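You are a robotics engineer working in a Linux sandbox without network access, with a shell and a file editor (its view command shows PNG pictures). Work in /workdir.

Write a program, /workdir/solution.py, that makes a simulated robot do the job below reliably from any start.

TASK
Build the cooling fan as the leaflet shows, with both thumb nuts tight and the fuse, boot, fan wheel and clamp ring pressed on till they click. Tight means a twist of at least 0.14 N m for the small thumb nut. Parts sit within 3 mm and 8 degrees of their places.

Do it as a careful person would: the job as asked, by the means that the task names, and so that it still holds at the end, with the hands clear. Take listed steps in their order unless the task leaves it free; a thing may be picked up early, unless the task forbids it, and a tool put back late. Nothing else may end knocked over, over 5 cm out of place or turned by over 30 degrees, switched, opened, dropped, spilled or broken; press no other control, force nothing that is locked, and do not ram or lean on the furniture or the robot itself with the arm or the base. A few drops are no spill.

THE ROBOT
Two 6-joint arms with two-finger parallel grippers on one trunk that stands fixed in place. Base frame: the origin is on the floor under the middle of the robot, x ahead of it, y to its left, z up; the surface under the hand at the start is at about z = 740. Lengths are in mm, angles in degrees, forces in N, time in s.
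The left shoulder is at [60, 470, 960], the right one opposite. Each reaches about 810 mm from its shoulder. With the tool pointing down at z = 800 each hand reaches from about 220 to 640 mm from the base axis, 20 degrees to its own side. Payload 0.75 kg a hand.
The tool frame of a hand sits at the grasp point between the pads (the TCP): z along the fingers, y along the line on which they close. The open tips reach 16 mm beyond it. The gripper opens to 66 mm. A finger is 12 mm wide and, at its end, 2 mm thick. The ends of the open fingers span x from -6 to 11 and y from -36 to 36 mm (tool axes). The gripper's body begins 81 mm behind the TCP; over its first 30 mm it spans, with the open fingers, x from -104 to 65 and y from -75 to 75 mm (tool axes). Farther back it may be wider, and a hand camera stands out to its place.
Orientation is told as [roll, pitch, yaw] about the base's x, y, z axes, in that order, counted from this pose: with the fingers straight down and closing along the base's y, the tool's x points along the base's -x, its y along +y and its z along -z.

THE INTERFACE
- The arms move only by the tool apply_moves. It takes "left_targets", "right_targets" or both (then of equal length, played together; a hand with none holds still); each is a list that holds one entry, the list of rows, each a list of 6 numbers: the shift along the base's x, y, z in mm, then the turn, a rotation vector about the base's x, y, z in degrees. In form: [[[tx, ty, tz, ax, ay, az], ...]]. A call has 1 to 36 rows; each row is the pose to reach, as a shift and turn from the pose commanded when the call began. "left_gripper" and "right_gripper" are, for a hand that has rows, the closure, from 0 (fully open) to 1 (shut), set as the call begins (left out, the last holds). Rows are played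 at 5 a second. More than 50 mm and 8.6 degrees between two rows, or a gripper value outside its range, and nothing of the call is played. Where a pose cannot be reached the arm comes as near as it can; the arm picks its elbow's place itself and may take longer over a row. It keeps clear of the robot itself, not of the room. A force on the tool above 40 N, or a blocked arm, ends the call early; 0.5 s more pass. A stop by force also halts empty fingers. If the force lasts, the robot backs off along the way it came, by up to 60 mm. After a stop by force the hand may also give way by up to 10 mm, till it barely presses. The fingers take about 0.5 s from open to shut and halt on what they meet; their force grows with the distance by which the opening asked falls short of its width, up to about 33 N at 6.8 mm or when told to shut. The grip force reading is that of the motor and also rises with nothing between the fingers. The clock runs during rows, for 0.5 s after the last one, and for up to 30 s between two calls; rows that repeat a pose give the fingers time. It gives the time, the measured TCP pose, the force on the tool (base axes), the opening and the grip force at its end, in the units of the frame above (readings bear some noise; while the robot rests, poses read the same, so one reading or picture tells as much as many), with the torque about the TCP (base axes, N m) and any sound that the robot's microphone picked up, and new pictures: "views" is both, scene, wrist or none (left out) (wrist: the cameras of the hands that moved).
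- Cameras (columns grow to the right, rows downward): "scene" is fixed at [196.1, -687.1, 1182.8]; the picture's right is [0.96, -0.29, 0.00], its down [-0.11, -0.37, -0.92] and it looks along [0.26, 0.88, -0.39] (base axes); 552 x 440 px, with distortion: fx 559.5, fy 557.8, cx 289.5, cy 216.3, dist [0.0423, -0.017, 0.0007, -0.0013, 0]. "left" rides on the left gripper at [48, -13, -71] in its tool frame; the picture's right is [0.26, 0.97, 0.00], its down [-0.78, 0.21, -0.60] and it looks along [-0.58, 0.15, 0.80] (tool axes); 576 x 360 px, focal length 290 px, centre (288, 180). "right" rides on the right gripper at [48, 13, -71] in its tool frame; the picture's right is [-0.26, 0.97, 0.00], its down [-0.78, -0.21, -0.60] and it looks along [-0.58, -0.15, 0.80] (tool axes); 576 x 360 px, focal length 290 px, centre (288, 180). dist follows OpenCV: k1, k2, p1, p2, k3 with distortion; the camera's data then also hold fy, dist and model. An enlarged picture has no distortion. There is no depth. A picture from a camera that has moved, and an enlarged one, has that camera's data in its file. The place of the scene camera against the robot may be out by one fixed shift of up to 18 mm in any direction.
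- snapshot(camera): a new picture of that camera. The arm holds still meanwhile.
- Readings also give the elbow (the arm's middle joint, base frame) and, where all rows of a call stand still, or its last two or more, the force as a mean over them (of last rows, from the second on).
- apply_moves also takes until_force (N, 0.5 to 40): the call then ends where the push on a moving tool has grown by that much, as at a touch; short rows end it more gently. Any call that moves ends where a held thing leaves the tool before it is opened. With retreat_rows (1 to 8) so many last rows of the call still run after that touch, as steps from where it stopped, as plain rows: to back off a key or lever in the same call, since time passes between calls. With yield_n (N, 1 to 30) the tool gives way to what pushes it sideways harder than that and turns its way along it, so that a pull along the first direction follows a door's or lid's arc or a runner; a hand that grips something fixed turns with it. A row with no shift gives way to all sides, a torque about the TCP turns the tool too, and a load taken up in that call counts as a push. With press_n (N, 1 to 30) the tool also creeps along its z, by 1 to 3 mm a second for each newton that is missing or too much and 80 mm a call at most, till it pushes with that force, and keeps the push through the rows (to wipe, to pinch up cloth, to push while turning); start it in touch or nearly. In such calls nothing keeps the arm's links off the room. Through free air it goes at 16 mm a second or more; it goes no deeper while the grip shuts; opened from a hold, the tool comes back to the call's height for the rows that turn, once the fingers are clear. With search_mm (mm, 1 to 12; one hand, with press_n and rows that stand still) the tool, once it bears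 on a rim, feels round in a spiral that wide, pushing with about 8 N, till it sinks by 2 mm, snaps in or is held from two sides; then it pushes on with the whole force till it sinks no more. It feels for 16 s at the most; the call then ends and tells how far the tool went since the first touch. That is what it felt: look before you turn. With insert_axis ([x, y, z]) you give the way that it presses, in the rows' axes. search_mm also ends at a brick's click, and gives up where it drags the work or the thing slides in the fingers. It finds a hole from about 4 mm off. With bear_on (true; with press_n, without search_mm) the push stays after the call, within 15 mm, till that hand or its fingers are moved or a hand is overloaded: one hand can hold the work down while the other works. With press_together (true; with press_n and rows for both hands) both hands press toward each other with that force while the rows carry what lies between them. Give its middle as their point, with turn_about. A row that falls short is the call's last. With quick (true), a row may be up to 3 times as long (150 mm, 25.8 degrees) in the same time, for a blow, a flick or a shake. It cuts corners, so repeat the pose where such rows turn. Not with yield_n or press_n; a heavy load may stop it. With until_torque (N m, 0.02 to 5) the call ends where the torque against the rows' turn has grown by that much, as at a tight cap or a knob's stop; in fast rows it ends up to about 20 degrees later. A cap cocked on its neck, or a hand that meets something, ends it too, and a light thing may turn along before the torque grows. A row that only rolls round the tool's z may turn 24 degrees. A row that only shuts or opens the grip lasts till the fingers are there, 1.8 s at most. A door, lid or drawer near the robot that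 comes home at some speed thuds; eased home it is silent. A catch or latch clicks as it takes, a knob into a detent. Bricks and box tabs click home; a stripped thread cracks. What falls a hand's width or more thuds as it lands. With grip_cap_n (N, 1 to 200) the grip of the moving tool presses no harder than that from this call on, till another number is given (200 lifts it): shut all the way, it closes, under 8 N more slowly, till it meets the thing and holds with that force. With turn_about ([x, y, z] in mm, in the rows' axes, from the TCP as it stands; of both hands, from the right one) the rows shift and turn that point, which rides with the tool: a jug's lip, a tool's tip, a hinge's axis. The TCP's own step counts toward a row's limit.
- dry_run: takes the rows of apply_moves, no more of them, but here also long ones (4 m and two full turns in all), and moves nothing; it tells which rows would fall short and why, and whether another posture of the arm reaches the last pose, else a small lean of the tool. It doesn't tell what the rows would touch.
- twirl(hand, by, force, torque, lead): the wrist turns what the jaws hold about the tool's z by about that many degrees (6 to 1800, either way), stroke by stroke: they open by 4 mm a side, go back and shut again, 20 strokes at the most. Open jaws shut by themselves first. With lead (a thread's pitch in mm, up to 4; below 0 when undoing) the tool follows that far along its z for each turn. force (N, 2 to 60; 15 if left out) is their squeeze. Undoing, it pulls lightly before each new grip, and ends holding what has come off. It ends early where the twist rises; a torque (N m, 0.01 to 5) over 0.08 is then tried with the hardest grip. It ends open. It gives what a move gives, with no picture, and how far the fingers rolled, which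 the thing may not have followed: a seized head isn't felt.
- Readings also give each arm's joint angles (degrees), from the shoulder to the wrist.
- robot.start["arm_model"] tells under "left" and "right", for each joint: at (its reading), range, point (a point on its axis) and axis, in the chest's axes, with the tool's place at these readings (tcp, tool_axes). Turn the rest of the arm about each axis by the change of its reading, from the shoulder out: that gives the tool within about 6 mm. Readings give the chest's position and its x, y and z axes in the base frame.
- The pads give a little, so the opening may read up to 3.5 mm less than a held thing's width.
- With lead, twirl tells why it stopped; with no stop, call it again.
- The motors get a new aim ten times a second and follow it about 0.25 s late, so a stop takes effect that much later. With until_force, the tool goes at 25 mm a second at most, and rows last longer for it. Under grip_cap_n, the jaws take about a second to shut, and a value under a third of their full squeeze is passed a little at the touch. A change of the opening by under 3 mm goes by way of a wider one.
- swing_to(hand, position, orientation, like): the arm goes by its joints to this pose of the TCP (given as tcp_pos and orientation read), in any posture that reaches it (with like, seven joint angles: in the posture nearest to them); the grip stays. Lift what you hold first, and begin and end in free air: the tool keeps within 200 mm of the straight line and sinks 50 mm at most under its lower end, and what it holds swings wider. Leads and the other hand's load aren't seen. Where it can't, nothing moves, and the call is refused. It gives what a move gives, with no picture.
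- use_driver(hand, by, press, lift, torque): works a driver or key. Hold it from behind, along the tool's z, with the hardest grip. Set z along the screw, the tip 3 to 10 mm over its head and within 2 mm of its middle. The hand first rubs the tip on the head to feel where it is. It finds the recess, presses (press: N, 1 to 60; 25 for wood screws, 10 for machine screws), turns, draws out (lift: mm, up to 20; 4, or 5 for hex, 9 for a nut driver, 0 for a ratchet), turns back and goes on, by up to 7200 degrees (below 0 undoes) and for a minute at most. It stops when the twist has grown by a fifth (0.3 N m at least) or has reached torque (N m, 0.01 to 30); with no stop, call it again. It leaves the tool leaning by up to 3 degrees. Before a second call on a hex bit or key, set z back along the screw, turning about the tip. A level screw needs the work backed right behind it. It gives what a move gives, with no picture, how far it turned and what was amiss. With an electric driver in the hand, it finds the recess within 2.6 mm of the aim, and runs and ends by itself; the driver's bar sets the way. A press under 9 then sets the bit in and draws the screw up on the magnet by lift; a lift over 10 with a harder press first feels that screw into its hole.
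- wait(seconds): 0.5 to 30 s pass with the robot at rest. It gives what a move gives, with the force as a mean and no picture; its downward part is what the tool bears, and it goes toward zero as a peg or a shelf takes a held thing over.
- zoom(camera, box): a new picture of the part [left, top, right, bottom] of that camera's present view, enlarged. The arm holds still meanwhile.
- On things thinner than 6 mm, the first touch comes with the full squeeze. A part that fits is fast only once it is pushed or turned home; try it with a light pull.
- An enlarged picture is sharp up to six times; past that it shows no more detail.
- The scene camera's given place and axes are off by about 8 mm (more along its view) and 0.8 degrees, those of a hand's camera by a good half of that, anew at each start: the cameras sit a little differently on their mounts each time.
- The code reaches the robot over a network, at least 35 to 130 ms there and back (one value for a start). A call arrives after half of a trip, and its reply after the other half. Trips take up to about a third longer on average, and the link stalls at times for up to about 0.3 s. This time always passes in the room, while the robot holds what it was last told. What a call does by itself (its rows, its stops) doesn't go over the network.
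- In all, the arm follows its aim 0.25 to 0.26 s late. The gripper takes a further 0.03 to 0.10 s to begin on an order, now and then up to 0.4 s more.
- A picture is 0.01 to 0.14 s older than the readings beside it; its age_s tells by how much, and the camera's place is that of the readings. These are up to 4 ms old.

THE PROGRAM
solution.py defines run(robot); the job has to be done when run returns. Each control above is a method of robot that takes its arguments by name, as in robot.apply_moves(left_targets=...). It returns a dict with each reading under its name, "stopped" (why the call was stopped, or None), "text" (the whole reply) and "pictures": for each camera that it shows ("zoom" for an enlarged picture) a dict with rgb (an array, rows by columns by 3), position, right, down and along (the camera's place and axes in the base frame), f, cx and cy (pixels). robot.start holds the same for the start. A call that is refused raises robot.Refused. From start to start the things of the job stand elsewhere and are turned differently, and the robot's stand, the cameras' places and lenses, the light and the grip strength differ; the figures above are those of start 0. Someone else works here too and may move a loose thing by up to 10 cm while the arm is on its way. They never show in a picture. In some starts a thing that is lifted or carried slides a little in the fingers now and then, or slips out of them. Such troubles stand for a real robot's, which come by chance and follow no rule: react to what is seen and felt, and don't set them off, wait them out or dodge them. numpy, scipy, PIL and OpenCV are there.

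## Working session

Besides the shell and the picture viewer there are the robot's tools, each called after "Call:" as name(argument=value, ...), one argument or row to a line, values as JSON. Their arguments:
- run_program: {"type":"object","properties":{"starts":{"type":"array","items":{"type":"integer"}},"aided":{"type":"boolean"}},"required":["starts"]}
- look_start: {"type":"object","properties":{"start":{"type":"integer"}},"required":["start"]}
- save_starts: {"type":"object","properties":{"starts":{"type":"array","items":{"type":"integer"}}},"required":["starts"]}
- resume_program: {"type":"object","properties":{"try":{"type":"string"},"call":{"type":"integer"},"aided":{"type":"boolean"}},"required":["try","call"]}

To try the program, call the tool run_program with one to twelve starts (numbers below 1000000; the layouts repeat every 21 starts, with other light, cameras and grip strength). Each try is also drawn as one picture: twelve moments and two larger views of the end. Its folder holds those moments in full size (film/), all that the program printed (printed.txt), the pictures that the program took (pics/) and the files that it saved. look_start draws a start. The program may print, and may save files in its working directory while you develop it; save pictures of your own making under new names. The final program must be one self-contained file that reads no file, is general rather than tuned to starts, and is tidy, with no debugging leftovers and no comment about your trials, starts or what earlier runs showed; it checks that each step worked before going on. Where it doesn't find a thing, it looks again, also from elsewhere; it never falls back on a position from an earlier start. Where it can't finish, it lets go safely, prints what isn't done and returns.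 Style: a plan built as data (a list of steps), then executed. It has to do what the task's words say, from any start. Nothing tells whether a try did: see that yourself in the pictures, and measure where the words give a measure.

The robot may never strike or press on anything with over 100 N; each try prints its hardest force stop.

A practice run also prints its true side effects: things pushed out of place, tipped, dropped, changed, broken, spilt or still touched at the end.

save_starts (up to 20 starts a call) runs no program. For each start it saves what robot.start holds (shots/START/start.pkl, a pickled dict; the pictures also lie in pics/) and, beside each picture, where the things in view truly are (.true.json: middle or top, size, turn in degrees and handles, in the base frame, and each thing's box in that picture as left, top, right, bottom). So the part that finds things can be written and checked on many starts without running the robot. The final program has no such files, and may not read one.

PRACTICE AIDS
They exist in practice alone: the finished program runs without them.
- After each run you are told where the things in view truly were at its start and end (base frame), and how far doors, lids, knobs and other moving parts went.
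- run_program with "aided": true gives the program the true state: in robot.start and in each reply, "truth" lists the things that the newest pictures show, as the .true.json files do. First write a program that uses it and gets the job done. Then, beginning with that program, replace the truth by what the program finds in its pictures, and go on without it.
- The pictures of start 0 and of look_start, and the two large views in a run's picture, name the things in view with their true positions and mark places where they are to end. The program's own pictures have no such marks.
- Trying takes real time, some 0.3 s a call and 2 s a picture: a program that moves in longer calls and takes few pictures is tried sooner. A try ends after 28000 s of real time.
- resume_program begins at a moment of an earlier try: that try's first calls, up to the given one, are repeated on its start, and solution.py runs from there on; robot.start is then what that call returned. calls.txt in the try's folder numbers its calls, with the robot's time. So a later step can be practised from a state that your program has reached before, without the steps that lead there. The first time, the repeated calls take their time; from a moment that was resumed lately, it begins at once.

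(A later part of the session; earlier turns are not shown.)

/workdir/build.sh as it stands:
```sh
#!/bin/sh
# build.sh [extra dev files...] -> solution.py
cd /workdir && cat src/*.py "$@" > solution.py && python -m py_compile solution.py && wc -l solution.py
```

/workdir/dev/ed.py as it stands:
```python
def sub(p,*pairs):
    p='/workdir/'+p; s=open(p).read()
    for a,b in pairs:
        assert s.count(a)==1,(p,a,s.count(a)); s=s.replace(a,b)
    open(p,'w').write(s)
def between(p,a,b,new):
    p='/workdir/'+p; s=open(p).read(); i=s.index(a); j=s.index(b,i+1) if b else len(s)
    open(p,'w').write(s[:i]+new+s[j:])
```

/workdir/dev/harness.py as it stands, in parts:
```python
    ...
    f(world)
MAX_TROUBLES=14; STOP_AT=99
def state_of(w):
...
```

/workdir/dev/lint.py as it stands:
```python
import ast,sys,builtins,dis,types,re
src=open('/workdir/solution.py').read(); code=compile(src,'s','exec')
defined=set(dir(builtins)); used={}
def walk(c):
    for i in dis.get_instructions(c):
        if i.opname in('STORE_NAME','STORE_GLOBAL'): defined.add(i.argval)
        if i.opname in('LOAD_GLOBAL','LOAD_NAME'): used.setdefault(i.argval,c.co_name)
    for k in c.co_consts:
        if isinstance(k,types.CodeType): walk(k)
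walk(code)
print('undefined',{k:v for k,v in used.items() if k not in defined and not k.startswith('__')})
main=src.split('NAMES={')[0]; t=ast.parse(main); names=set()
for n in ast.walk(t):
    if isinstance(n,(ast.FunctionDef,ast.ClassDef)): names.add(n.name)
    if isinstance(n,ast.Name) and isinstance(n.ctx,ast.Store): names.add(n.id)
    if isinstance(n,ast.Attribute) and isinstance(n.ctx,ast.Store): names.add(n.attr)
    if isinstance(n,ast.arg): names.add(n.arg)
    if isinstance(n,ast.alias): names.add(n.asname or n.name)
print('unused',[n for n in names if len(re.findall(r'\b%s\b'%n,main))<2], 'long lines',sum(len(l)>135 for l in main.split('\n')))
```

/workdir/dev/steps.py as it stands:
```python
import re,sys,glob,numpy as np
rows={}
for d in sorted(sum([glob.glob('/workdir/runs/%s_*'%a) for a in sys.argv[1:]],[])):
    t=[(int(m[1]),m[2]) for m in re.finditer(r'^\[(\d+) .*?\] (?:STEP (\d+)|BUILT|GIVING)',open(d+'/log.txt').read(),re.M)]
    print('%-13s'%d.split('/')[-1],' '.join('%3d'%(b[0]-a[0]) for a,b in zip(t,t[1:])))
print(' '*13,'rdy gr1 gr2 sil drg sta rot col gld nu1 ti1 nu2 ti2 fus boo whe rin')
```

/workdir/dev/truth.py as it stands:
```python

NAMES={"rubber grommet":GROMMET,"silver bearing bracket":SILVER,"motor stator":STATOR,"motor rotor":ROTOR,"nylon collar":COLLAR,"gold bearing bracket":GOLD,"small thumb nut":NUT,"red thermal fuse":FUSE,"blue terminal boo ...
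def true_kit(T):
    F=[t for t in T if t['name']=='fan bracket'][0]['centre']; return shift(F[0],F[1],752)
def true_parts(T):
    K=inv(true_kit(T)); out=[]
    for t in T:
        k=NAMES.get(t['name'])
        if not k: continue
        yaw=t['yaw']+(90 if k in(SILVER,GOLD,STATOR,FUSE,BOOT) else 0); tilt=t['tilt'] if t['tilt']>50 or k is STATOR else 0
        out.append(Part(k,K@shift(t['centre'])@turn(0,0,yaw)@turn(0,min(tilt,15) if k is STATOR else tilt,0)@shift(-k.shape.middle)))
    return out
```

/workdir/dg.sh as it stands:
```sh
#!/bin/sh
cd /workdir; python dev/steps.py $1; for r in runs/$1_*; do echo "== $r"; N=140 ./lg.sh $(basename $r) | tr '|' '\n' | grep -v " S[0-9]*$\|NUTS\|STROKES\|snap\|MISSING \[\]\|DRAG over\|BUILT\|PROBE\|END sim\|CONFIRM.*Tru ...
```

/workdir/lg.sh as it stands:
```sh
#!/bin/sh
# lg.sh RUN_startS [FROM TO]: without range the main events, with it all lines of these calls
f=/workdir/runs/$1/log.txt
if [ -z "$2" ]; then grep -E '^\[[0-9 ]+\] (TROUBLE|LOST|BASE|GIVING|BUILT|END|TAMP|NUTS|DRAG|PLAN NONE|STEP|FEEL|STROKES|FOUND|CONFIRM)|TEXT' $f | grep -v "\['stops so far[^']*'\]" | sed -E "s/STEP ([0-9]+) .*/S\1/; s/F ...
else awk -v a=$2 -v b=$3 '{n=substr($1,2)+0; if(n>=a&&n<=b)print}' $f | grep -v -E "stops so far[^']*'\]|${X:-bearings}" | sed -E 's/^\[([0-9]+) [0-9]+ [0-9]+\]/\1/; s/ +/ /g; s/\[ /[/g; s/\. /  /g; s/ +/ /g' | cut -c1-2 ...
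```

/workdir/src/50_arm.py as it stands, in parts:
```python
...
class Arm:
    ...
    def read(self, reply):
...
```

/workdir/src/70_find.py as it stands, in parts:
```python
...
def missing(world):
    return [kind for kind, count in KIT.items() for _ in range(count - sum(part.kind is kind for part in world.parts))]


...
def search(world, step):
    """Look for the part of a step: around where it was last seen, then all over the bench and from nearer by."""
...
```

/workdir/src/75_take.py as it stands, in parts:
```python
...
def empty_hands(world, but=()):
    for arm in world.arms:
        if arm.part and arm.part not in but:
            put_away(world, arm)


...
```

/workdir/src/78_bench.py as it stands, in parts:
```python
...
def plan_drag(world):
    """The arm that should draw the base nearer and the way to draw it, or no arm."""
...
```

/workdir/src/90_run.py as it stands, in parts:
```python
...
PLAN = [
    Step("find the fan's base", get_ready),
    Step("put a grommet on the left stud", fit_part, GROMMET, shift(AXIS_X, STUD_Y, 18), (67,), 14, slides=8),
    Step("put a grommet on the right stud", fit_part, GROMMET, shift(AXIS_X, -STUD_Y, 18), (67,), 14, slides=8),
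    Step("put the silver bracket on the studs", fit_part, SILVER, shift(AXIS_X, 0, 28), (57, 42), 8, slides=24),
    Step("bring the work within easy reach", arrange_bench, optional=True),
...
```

```bash
cd /workdir; sort -n /tmp/mem.txt | tail -1; rm -rf /tmp/src_bak9; cp -r src /tmp/src_bak9; ./dg.sh 048 | cut -c1-600; grep -c -i -E "snap|click" runs/048_*/log.txt | tr '\n' ' '; grep -h -i -E "thud|crack" runs/048_*/log.txt | cut -c1-150
```

```text
3032
048_start105   25 166  54  65  15  62  53  60  72  89  58  54 127  99 176  52  53
048_start107   25 162  93  61  49  99  48  59  61  46 228  52  69  97  91  55  73
048_start112   25 177  52  62  16  88  51  57  81  74  68  93  88  98  95  52  53
048_start113   25 175  59  59   1  90  51  56  61  51  71  53  72  97  57  56  48
048_start115   25 171  59  58  22  58  54  58  57  53  69 150  91  64  96  54  46
048_start116   25 163  55  59  34  59  54  56  69  48  73  88  95  62  61  50 174
048_start117   25 162  60  57  36  51  51  59  64  50  68  49  87  62 106  60  54
048_start118   25 173  64  57  35  57  52  58  56  48  77  49  84  67  97  54  51
048_start123   25 164  56  61  79  57  49  60  63  49  68  83 181  61  96  90  52
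048_start125   25 187  57  61  28  95  52  66  64  50 137  49  79  97  61  87  50
              rdy gr1 gr2 sil drg sta rot col gld nu1 ti1 nu2 ti2 fus boo whe rin
== runs/048_start105
318 LOST boot [103. -78.   9.]
318 ("the boot isn't where it was") ['arrange_bench', 'move_aside', 'pick', 'grasp', 'look', 'keep_in_sight']
791 BASE MOVED [-4.5  1.2] -0.1
967 BASE MOVED [-0.5  0.6] -0.3
1040 PLAN NONE boot [ 85.6 -18.4  -0.2] tilt 0 [-0.2  0.1] yaw 88.3
1040 PLAN NONE boot [ 85.6 -18.4  -0.2] tilt 0 [-0.2  0.1] yaw 88.3
1040 PLAN NONE boot [ 85.6 -18.4  -0.2] tilt 0 [-0.2  0.1] yaw 88.3
1040 PLAN NONE boot [ 85.6 -18.4  -0.2] tilt 0 [-0.2  0.1] yaw 88.3
1040 LOST boot [ 86. -18.   8.]
1040 ('there is no way to take the boot') ['fit_part', 'make_room']
== runs/048_start107
389 BASE MOVED [-31.6 -22. ] -15.8
575 FEEL [-1.3  0.  52.6] -> [-0.7  2.5 51.8  0.1  0.1 -0. ] F [-8. -7. -0.]
1340 ['heard: pop']
1346 TAMP right az 40 lean 30
== runs/048_start112
158 ('the grommet has slid in the fingers') ['fit_part', 'arrive', 'make_sure']
331 BASE MOVED [-22.7  19.9] 10.5
587 FEEL [ 0.5  0.7 45. ] -> [-0.6 -0.1 39.5 -0.1  0.3 -0. ] F [-11.  -7.  -1.]
631 ['heard: thud', 'stopped in row 14 (right hand): the held thing left the tool; the commanded pose is now the measured one']
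631 ('the right arm was stopped: stopped in row 14 (right hand): the held thing left the tool; the commanded pose is now the measu
632 LOST thumb nut [ -75. -134.  141.]
== runs/048_start113
516 BASE MOVED [-4.9 -0.5] -0.8
543 BASE MOVED [0.2 0.2] 0.1
647 BASE MOVED [-5.6 -0.4] -0.9
726 BASE MOVED [-1.6 -0.6] 0.3
== runs/048_start115
255 BASE MOVED [-3.5  1.1] 0.3
280 BASE MOVED [0.6 0.1] 0.2
332 ['stopped in row 36 (left hand): the held thing left the tool; the commanded pose is now the measured one']
332 ('the left arm was stopped: stopped in row 36 (left hand): the held thing left the tool; the commanded pose is now the measure
333 LOST thumb nut [-180.  -61.   29.]
741 ['stopped in row 4 (right hand): the held thing left the tool; the commanded pose is now the measured one']
741 ('the right arm was stopped: stopped in row 4 (right hand): the held thing left the tool; the commanded pose is now the measur
742 LOST thumb nut [-180.  -61.   33.]
956 BASE MOVED [-4.5  1.1] 0.3
956 BASE MOVED [ 1.7 -1.5] 0.1
== runs/048_start116
1111 TAMP left az -39 lean 25
1137 ("the clamp ring doesn't click") ['fit_part', 'bed_down', 'is_home']
== runs/048_start117
== runs/048_start118
203 ('the grommet lies otherwise than it seemed') ['fit_part', 'pick', 'grasp', 'look']
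503 FEEL [ 0.1 -0.1 56.9] -> [-0.3  0.3 51.  -0.  -0.   0. ] F [-7.  8. -1.]
== runs/048_start123
245 BASE MOVED [-3.8  0.1] 0.4
273 BASE MOVED [0.7 0.2] 0.1
384 BASE MOVED [-25.4  23.9] 11.3
== runs/048_start125
344 BASE MOVED [-11.1 -12.1] -3.3
357 BASE MOVED [-18.1 -17.1] -6.0
543 FEEL [ 0.5 -0.9 58.2] -> [-0.1 -0.4 52.9  0.   0.1 -0. ] F [-7. 10.  1.]
609 FEEL [ 1.3  0.9 47.4] -> [-1.9 -0.6 41.3 -0.4  0.2  0.2] F [-10.  -6.  -0.]
runs/048_start105/log.txt:4 runs/048_start107/log.txt:5 runs/048_start112/log.txt:4 runs/048_start113/log.txt:4 runs/048_start115/log.txt:4 runs/048_start116/log.txt:5 runs/048_start117/log.txt:4 runs/048_start118/log.txt:4 runs/048_start123/log.txt:4 runs/048_start125/log.txt:4 [631 643 1117]    TEXT apply_moves ['heard: thud', 'stopped in row 14 (right hand): the held thing left the tool; the commanded pose is now the measur
```

```bash
cd /workdir; cat src/78_bench.py; sed -n 1,30p src/10_geom.py
```

```text
# ---------------------------------------------------------------------------
# Bringing the work within easy reach
# ---------------------------------------------------------------------------

MOST_DRAWN = 45.0
DRAG_FORCE = 11.0
# How far the two tabs and the coil may be from the left or else the right shoulder for the fingers to have room.
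EASY_REACH = {(26, 11, 0): (695, 657), (26, -11, 0): (657, 695), (14, 0, 0): (668, 668)}


def overreach(world, base):
    return max(min(norm((apply(base, place) - arm.shoulder[:3, 3])[:2]) - reach for arm, reach in zip(world.arms, reaches))
               for place, reaches in EASY_REACH.items())


def is_under(part, base):
    return not part.fitted and (abs(apply(inv(base), part.cloud)[:, :2]) < (79, 89)).all(1).any()


def is_behind(part, base):
    x, y, _ = apply(inv(base), part.middle)
    return not part.fitted and not part.kind.weight and x > 65 and abs(y) < 110


def plan_drag(world):
    """The arm that should draw the base nearer and the way to draw it, or no arm."""
    options = [(max(overreach(world, world.base), 0), None, np.zeros(3))]
    for arm, swerve, length in itertools.product(world.arms, (-30, -15, 0, 15, 30), np.arange(MOST_DRAWN, 15, -4)):
        way = apply(turn(0, 0, heading(arm.shoulder[:3, 3]) + swerve), (length, 0, 0))
        base = shift(way) @ world.base
        if norm(base[:2, 3]) < MOST_DRAWN + 1:
            clearing = sum(6 + 14 * part.kind.weight for part in world.parts if is_under(part, base))
            options.append((max(overreach(world, base), 0) + 5 + clearing + (length + abs(swerve)) / 20, arm, way))
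    return min(options, key=lambda option: option[0])[1:]


def drag_base(world, arm, way):
    """Take a stud between the fingers and slide the base along the board."""
    stud, cloud = apply(world.base, (AXIS_X, arm.side * STUD_Y, 60)), world.obstacles()
    tools = [shift(stud) @ leaning(heading(stud - arm.shoulder[:3, 3]) + swerve, lean) @ shift(0, 0, 4) @ inv(PADS)
             for swerve in (-15, 0, 15) for lean in range(25, 56, 5)]
    costs = [posture_cost(arm, tool) + posture_cost(arm, backed(tool, HOVER))
             + crowding(min(hand_gaps(arm, 22, [backed(tool, HOVER), tool, shift(way) @ tool], cloud))) for tool in tools]
    if np.isinf(min(costs)):
        raise Trouble("the fingers don't reach the stud", np.inf)
    tool = tools[np.argmin(costs)]
    approach(world, arm, [backed(tool, HOVER), shift(way) @ tool], FULL_WIDTH)
    world.look((arm, [stud], 60))
    arm.glide(tool, 8, 22)
    arm.settle(tool @ PADS, PADS, 1.5)
    arm.grip(0)
    start = arm.pose
    if arm.width > SHUT:
        path = arm.joints_for(line_to(start, shift(way) @ start, 5))
        arm.follow(path, touching=True, strain=arm.strain(PADS, DRAG_FORCE * unit(way)))
        arm.follow([arm.joints], touching=True)
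        moved = (arm.pose @ PADS - start @ PADS)[:3, 3] * (1, 1, 0)
        trailing = turn(0, 0, np.cross(moved, world.base[:3, 3] - stud)[2] / 130)
        world.place_base(shift(stud + moved) @ trailing @ shift(-stud) @ world.base)
    arm.grip(22)
    arm.glide(backed(arm.pose, HOVER + 20), 12, FULL_WIDTH)
    world.look((arm, world.fan.cloud, 0))
    if norm(apply(world.base, (AXIS_X, arm.side * STUD_Y, 60)) - stud) < 5:
        raise Trouble("the base doesn't slide", 4)


def arrange_bench(world, _):
    """Fetch the parts that the motor is going to hide, and draw the base nearer if it stands far."""
    empty_hands(world)
    arm, way = plan_drag(world)
    for part in world.resting():
        if (is_behind(part, world.base) or arm and is_under(part, shift(way) @ world.base)) and move_aside(world, part):
            return False
    if arm:
        drag_base(world, arm, way)
    return not arm
"""Builds the cooling fan as its leaflet shows, with two arms and their cameras.

The parts, the board and the hands are known as solids. Their poses come from fitting the solids' edges to pictures,
and the same fits tell how each arm's readings err. All work is done in the kit's frame, which lies on top of the board.
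PLAN, near the end, lists the steps; each is worked on and checked till it is done, and only then is the next begun.
"""
import contextlib
import copy
import functools
import itertools
import re
from dataclasses import dataclass, field, replace

import cv2
import numpy as np
from scipy.linalg import block_diag
from scipy.spatial import ConvexHull, cKDTree
from scipy.spatial.transform import Rotation

# ---------------------------------------------------------------------------
# Poses: 4 x 4 matrices, in mm and degrees
# ---------------------------------------------------------------------------

UP = np.array([0.0, 0.0, 1.0])


def unit(v):
    v = np.asarray(v, float)
    return v / (np.linalg.norm(v, axis=-1, keepdims=True) + 1e-12)
```

View /workdir/runs/048_start107/film.png

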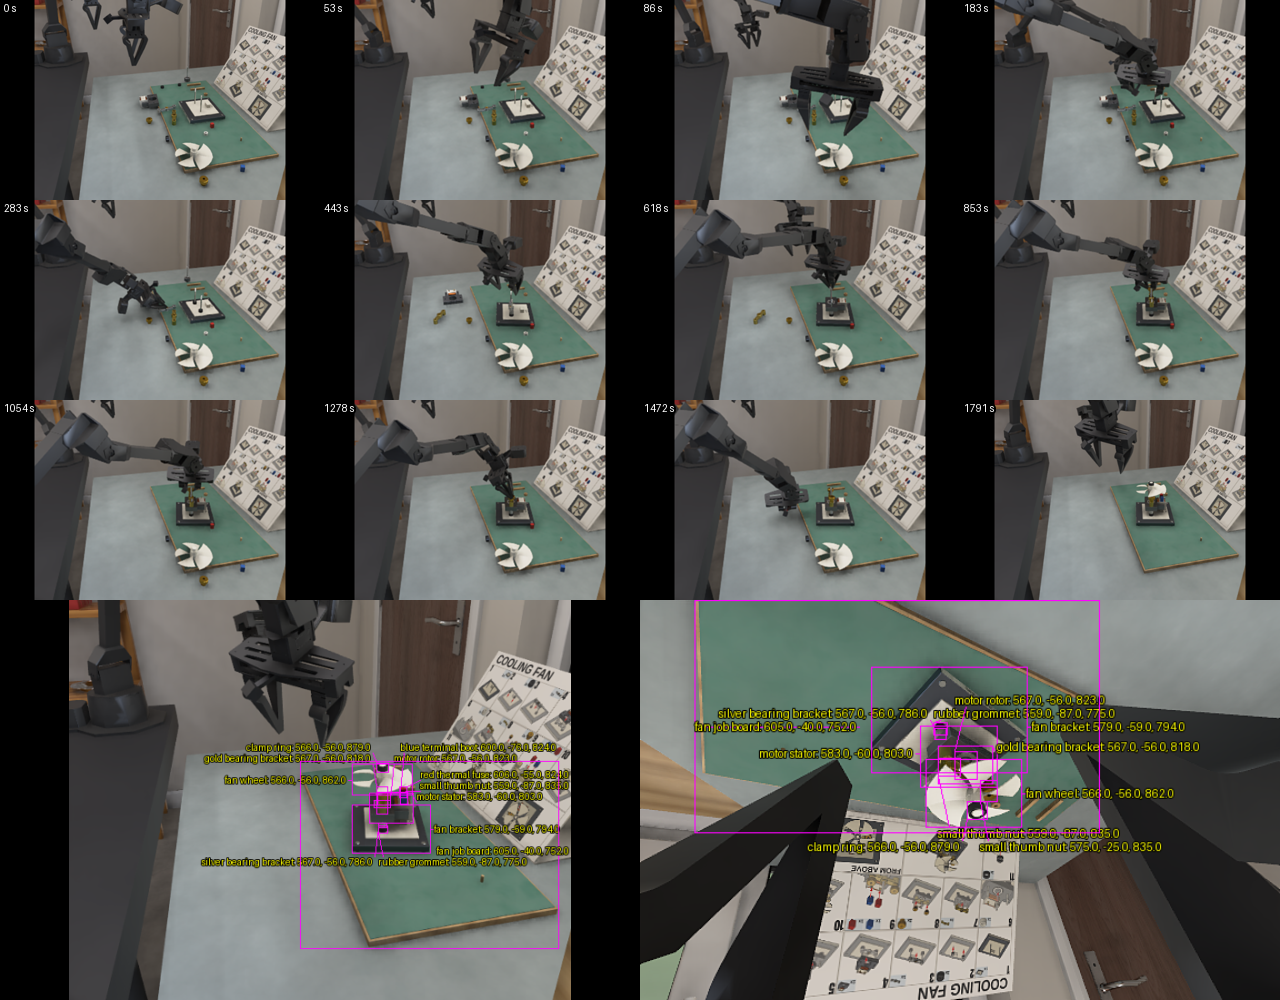

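```bash
cd /workdir; grep -n -B8 -A12 "clicked" src/50_arm.py | sed -n 14,50p; X='bearings|CHECKP' N=22 ./lg.sh 048_start107 1333 1346 | cut -c1-170; X='bearings|CHECKP|edge|travel|glide' N=8 ./lg.sh 048_start105 1041 1135 | grep -v "refit o... [^b]" | cut -c1-170
```

```text
76-        self.order_is_known = False
77-
78-    def read(self, reply):
79-        pose = shift(reply[f"{self.name}_tcp_pos"])
80-        pose[:3, :3] = Rotation.from_euler("xyz", reply[f"{self.name}_orientation"], degrees=True).as_matrix()
81-        self.joints = inverse(inv(self.stand) @ pose @ TOOL_DOWN)
82-        self.width = float(reply[f"{self.name}_gripper_width"])
83-        self.squeeze = float(reply[f"{self.name}_grasp_force"])
--
86-        self.reply = reply
87-
88-    def call(self, control, **arguments):
89-        try:
90-            reply = getattr(self.robot, control)(**arguments)
91-        except self.robot.Refused as refusal:
92-            raise Trouble(f"the robot refused a move: {refusal}") from refusal
93-        for sound in re.findall(r"\b(snap|click|pop)\b", reply["text"]):
94:            self.clicked = self.other.clicked = sound != "pop"
95-        self.read(reply)
96-        self.other.read(reply)
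97-
98-    # Where the hand truly is
99-
100-    def pose_at(self, joints, error=None):
101-        error = self.error if error is None else error
102-        true = joints + error[OFFSETS] + np.eye(6)[1] * error[FLEX] * outreach(joints)
103-        return nudged(shift(error[STAND]) @ self.shoulder @ forward(true) @ nudged(np.eye(4), error[TOOL]), error[NEARBY])
104-
105-    def joints_for(self, poses):
106-        poses, nearby = np.array(poses), self.error[NEARBY]
1333 edge [-43.5 -16.5 123.9] [-0.5 0.4 0 ] p0 F [3 1 2] 18.5
1337 refit o144 clamp ring sc 0.71 sh 0.86 gr 4.7 [-45 -14.3 123.2] tilt 1 [1.3 0.4] yaw 41.9 moved [-0.7 2.6 -0.1 0.1 1 -0 ] TRUE d[1 2 -0.] T1 Y-115 z[123 132.]
1338 TEXT apply_moves ['heard: snap']
1338 edge [-44.1 -14.5 122.1] [-0.7 0.5 -0.1] p0 F [3 3 2] 18.5
1340 TEXT apply_moves ['heard: pop']
1340 grip 25.5 -> 25.4 0.1 moved [0.5 0.4 0.6 0.1 -0.4 0.1]
1341 glide [-57.4 -31.1 179 ] miss [-0.9 -1 -1.5 -0.3 0.1 -0 ] F [8 6 -3.]
1346 refit o145 clamp ring sc 0.75 sh 1.00 gr 1.3 [-43.9 -16.3 123.5] tilt 2 [-0.4 1.6] yaw 46.5 moved [-0.3 -0.2 1.5 -1.6 -0.4 -0 ] TRUE d[1 -0 -0.] T0 Y-114 z[123 132.]
1346 check_seat -> 1.7658336264626087
1346 TAMP right az 40 lean 30
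1081 FOUND boot [85 -18 10.] T1 MISSING []
1082 PLAN boot [85 -18 10.] T1 left (0, 0, 14) az -88 lean 41 -> [-120 80 0.] T0 az 89 lean 40 [-52 56 65 23 92 34.] 25 4.3s
1086 refit o102 boot sc 0.82 sh 1.00 gr -0.6 [85.3 -18 0 ] tilt 0 [0 0.1] yaw 90.1 moved [0.3 0 -1 0.9 0.1 -1.3] TRUE d[-1 1 1.] T0 Y91 z[0 17.]
1086 slot False [0 -0 0.]
1089 refit o103 boot sc 0.85 sh 1.00 gr -0.4 [85 -17.8 -0.2] tilt 1 [-0 0.7] yaw 90.5 moved [-0.4 0.2 -0.2 -0.6 -0 0.3] TRUE d[-1 1 0.] T0 Y91 z[0 17.]
1089 slot False [0 -0 0.]
1092 grip 0.0 -> 10.7 11.6 moved [-0.5 0.3 -1.5 0 0.1 0.1]
```

```bash
cd /workdir; python - <<EOF
exec(open('/workdir/dev/ed.py').read())
sub('src/78_bench.py',
('''    empty_hands(world)
    arm, way = plan_drag(world)
''','''    empty_hands(world)
    for step in PLAN:
        if step.kind in missing(world) and step.kind in world.last_seen:
            search(world, step)
            return False
    arm, way = plan_drag(world)
'''))
sub('dev/harness.py',('STOP_AT=99','STOP_AT=12'))
EOF
./build.sh dev/truth.py dev/harness.py; python dev/lint.py; grep -n "CHECKPOINT 11" runs/047_start86/log.txt | head -2
```

```text
3063 solution.py
undefined {}
unused [] long lines 0
783:[1018 1289 1931]  CHECKPOINT 11
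890:[1357 1585 2361]  CHECKPOINT 11
```

Call:
resume_program(
  try="047_start86",
  call=1018,
  aided=true,
)

```text
start 86: the program ran to its end; ended at 1627 s after 236 calls; force stops 0; side effects: none; picture: runs/049_start86/film.png
truly, at the start (base frame, mm): rubber grommet middle [600.0, 209.0, 757.0], turned 4.0 degrees; rubber grommet middle [517.0, 204.0, 757.0], turned 82.0 degrees; silver bearing bracket middle [491.0, 2.0, 758.0], turned 12.0 degrees; motor stator middle [434.0, 81.0, 762.0], turned 85.0 degrees; motor rotor middle [654.0, 262.0, 781.0], turned -177.0 degrees; nylon collar middle [577.0, -184.0, 756.0], turned 27.0 degrees; gold bearing bracket middle [501.0, -71.0, 762.0], turned -105.0 degrees; small thumb nut middle [501.0, -365.0, 749.0], turned -30.0 degrees; small thumb nut middle [414.0, -55.0, 749.0], turned 85.0 degrees; red thermal fuse middle [612.0, -151.0, 760.0], turned 4.0 degrees; blue terminal boot middle [618.0, -345.0, 748.0], turned 157.0 degrees; fan wheel middle [502.0, -285.0, 772.0], turned -1.0 degrees; clamp ring middle [453.0, -172.0, 749.0], turned 86.0 degrees; fan bracket middle [612.0, -40.0, 794.0], turned -90.0 degrees; fan job board middle [605.0, -40.0, 752.0], turned -90.0 degrees
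truly, at the end (base frame, mm): rubber grommet middle [560.0, 3.0, 775.0], turned 29.0 degrees; rubber grommet middle [562.0, -61.0, 775.0], turned -2.0 degrees; silver bearing bracket middle [561.0, -29.0, 786.0], turned 91.0 degrees; motor stator middle [578.0, -29.0, 803.0], turned -90.0 degrees; motor rotor middle [561.0, -29.0, 823.0], turned 126.0 degrees; nylon collar middle [561.0, -29.0, 813.0], turned 15.0 degrees; gold bearing bracket middle [561.0, -29.0, 818.0], turned -89.0 degrees; small thumb nut middle [561.0, 3.0, 835.0], turned -158.0 degrees; small thumb nut middle [562.0, -61.0, 840.0], turned 104.0 degrees; red thermal fuse middle [612.0, -151.0, 760.0], turned 5.0 degrees; blue terminal boot middle [618.0, -345.0, 748.0], turned 157.0 degrees; fan wheel middle [502.0, -285.0, 772.0], turned -1.0 degrees; clamp ring middle [453.0, -172.0, 749.0], turned 86.0 degrees; fan bracket middle [573.0, -29.0, 794.0], turned -89.0 degrees; fan job board middle [605.0, -40.0, 752.0], turned -90.0 degrees
built
```

```bash
cd /workdir; sed -i 's/STOP_AT=12/STOP_AT=99/' dev/harness.py; N=20 ./lg.sh 049_start86 | cut -c1-600; ./build.sh; python dev/lint.py; grep -n -i -E "open\(|pickle|truth|aided|print\(|debug|todo|trial|earlier|start [0-9]|sleep" solution.py | cut -c1-160; grep -n "#" solution.py | grep -v -- "-----" | cut -c1-150; python -c "import solution; print(len(solution.PLAN))"; rm -rf /tmp/src_bak10; cp -r src /tmp/src_bak10; md5sum solution.py
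```

```text
1018 S11|1067 CONFIRM thumb nut [-31.   7.  74.] True 0.00 thumb nut|1067 MISSING []|1068 PLAN NONE thumb nut [-32.4   6.8  83. ] tilt 169 [10.7 -0.8] yaw 151.1|1068 PLAN NONE thumb nut [-32.4   6.8  83. ] tilt 169 [10.7 -0.8] yaw 151.1|1068 PLAN NONE thumb nut [-32.4   6.8  83. ] tilt 169 [10.7 -0.8] yaw 151.1|1068 PLAN NONE thumb nut [-32.4   6.8  83. ] tilt 169 [10.7 -0.8] yaw 151.1|1068 LOST thumb nut [-31.   7.  74.]|1068 ('there is no way to take the thumb nut') ['fit_part', 'make_room']|1118 CONFIRM thumb nut [ -8. 121.   6.] False 0.00 thumb nut|1127 CONFIRM thumb nut [-31.   7.  74.] 
2852 solution.py
undefined {}
unused [] long lines 0
2848:            print(f"Giving up, as {trouble}. Not done:", "; ".join(step.task for step in PLAN[done:]))
2851:        print("The fan is built.")
21:# Poses: 4 x 4 matrices, in mm and degrees
107:# Solid models, built from upright tubes and convex blocks
284:# The kit. Its frame has the origin under the middle of the fan's base, on the board
292:# Brightness, redness and blueness of top faces, against those of the table, and how much the brightness varies.
326:# The space in which the leaflet stands, behind the board and leaning back.
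492:# The robot's hand, in the tool frame, and the arm's kinematics
544:# Balls (x, y, z, radius) that enclose the hand.
579:# Fitting the models to the edges in pictures
583:# Smoothed pictures and edge fields are kept as whole numbers of this step, to save memory.
817:# An arm: its sag and friction, the error of its readings, its camera
823:# By how many degrees the joints trail their orders. The sag and a part of the friction grow with the arm's outreach.
831:# The error of the readings: joint offsets, shoulder shift, flex, tool offset, and a rest that holds only nearby.
913:    # Where the hand truly is
974:    # Seeing
1026:    # Moving
1129:# What the robot knows of the bench
1338:# Going through free air
1461:# Choosing arms and holds, with stops on the table where a part has to be turned or handed over
1629:    # The cost of each (place, arm, hold, twin) by reach alone; room is checked once it is on the cheapest way.
1702:# Finding the kit, and learning from it how the arms' readings err
1780:# Finding the loose parts
1783:# Shares of a part's edges that have to be found.
2087:# Taking a part and putting it down
2360:# Bringing the work within easy reach
2365:# How far the two tabs and the coil may be from the left or else the right shoulder for the fingers to have room.
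2442:# Setting a part on its seat, watched from the side by the other hand
2686:# Running a nut down: the hand swings about the stud, stroke by stroke
2767:# The plan, as the leaflet shows it
17
8fd7b8da69f50d4ff0cef8d5be2d9c33  solution.py
```

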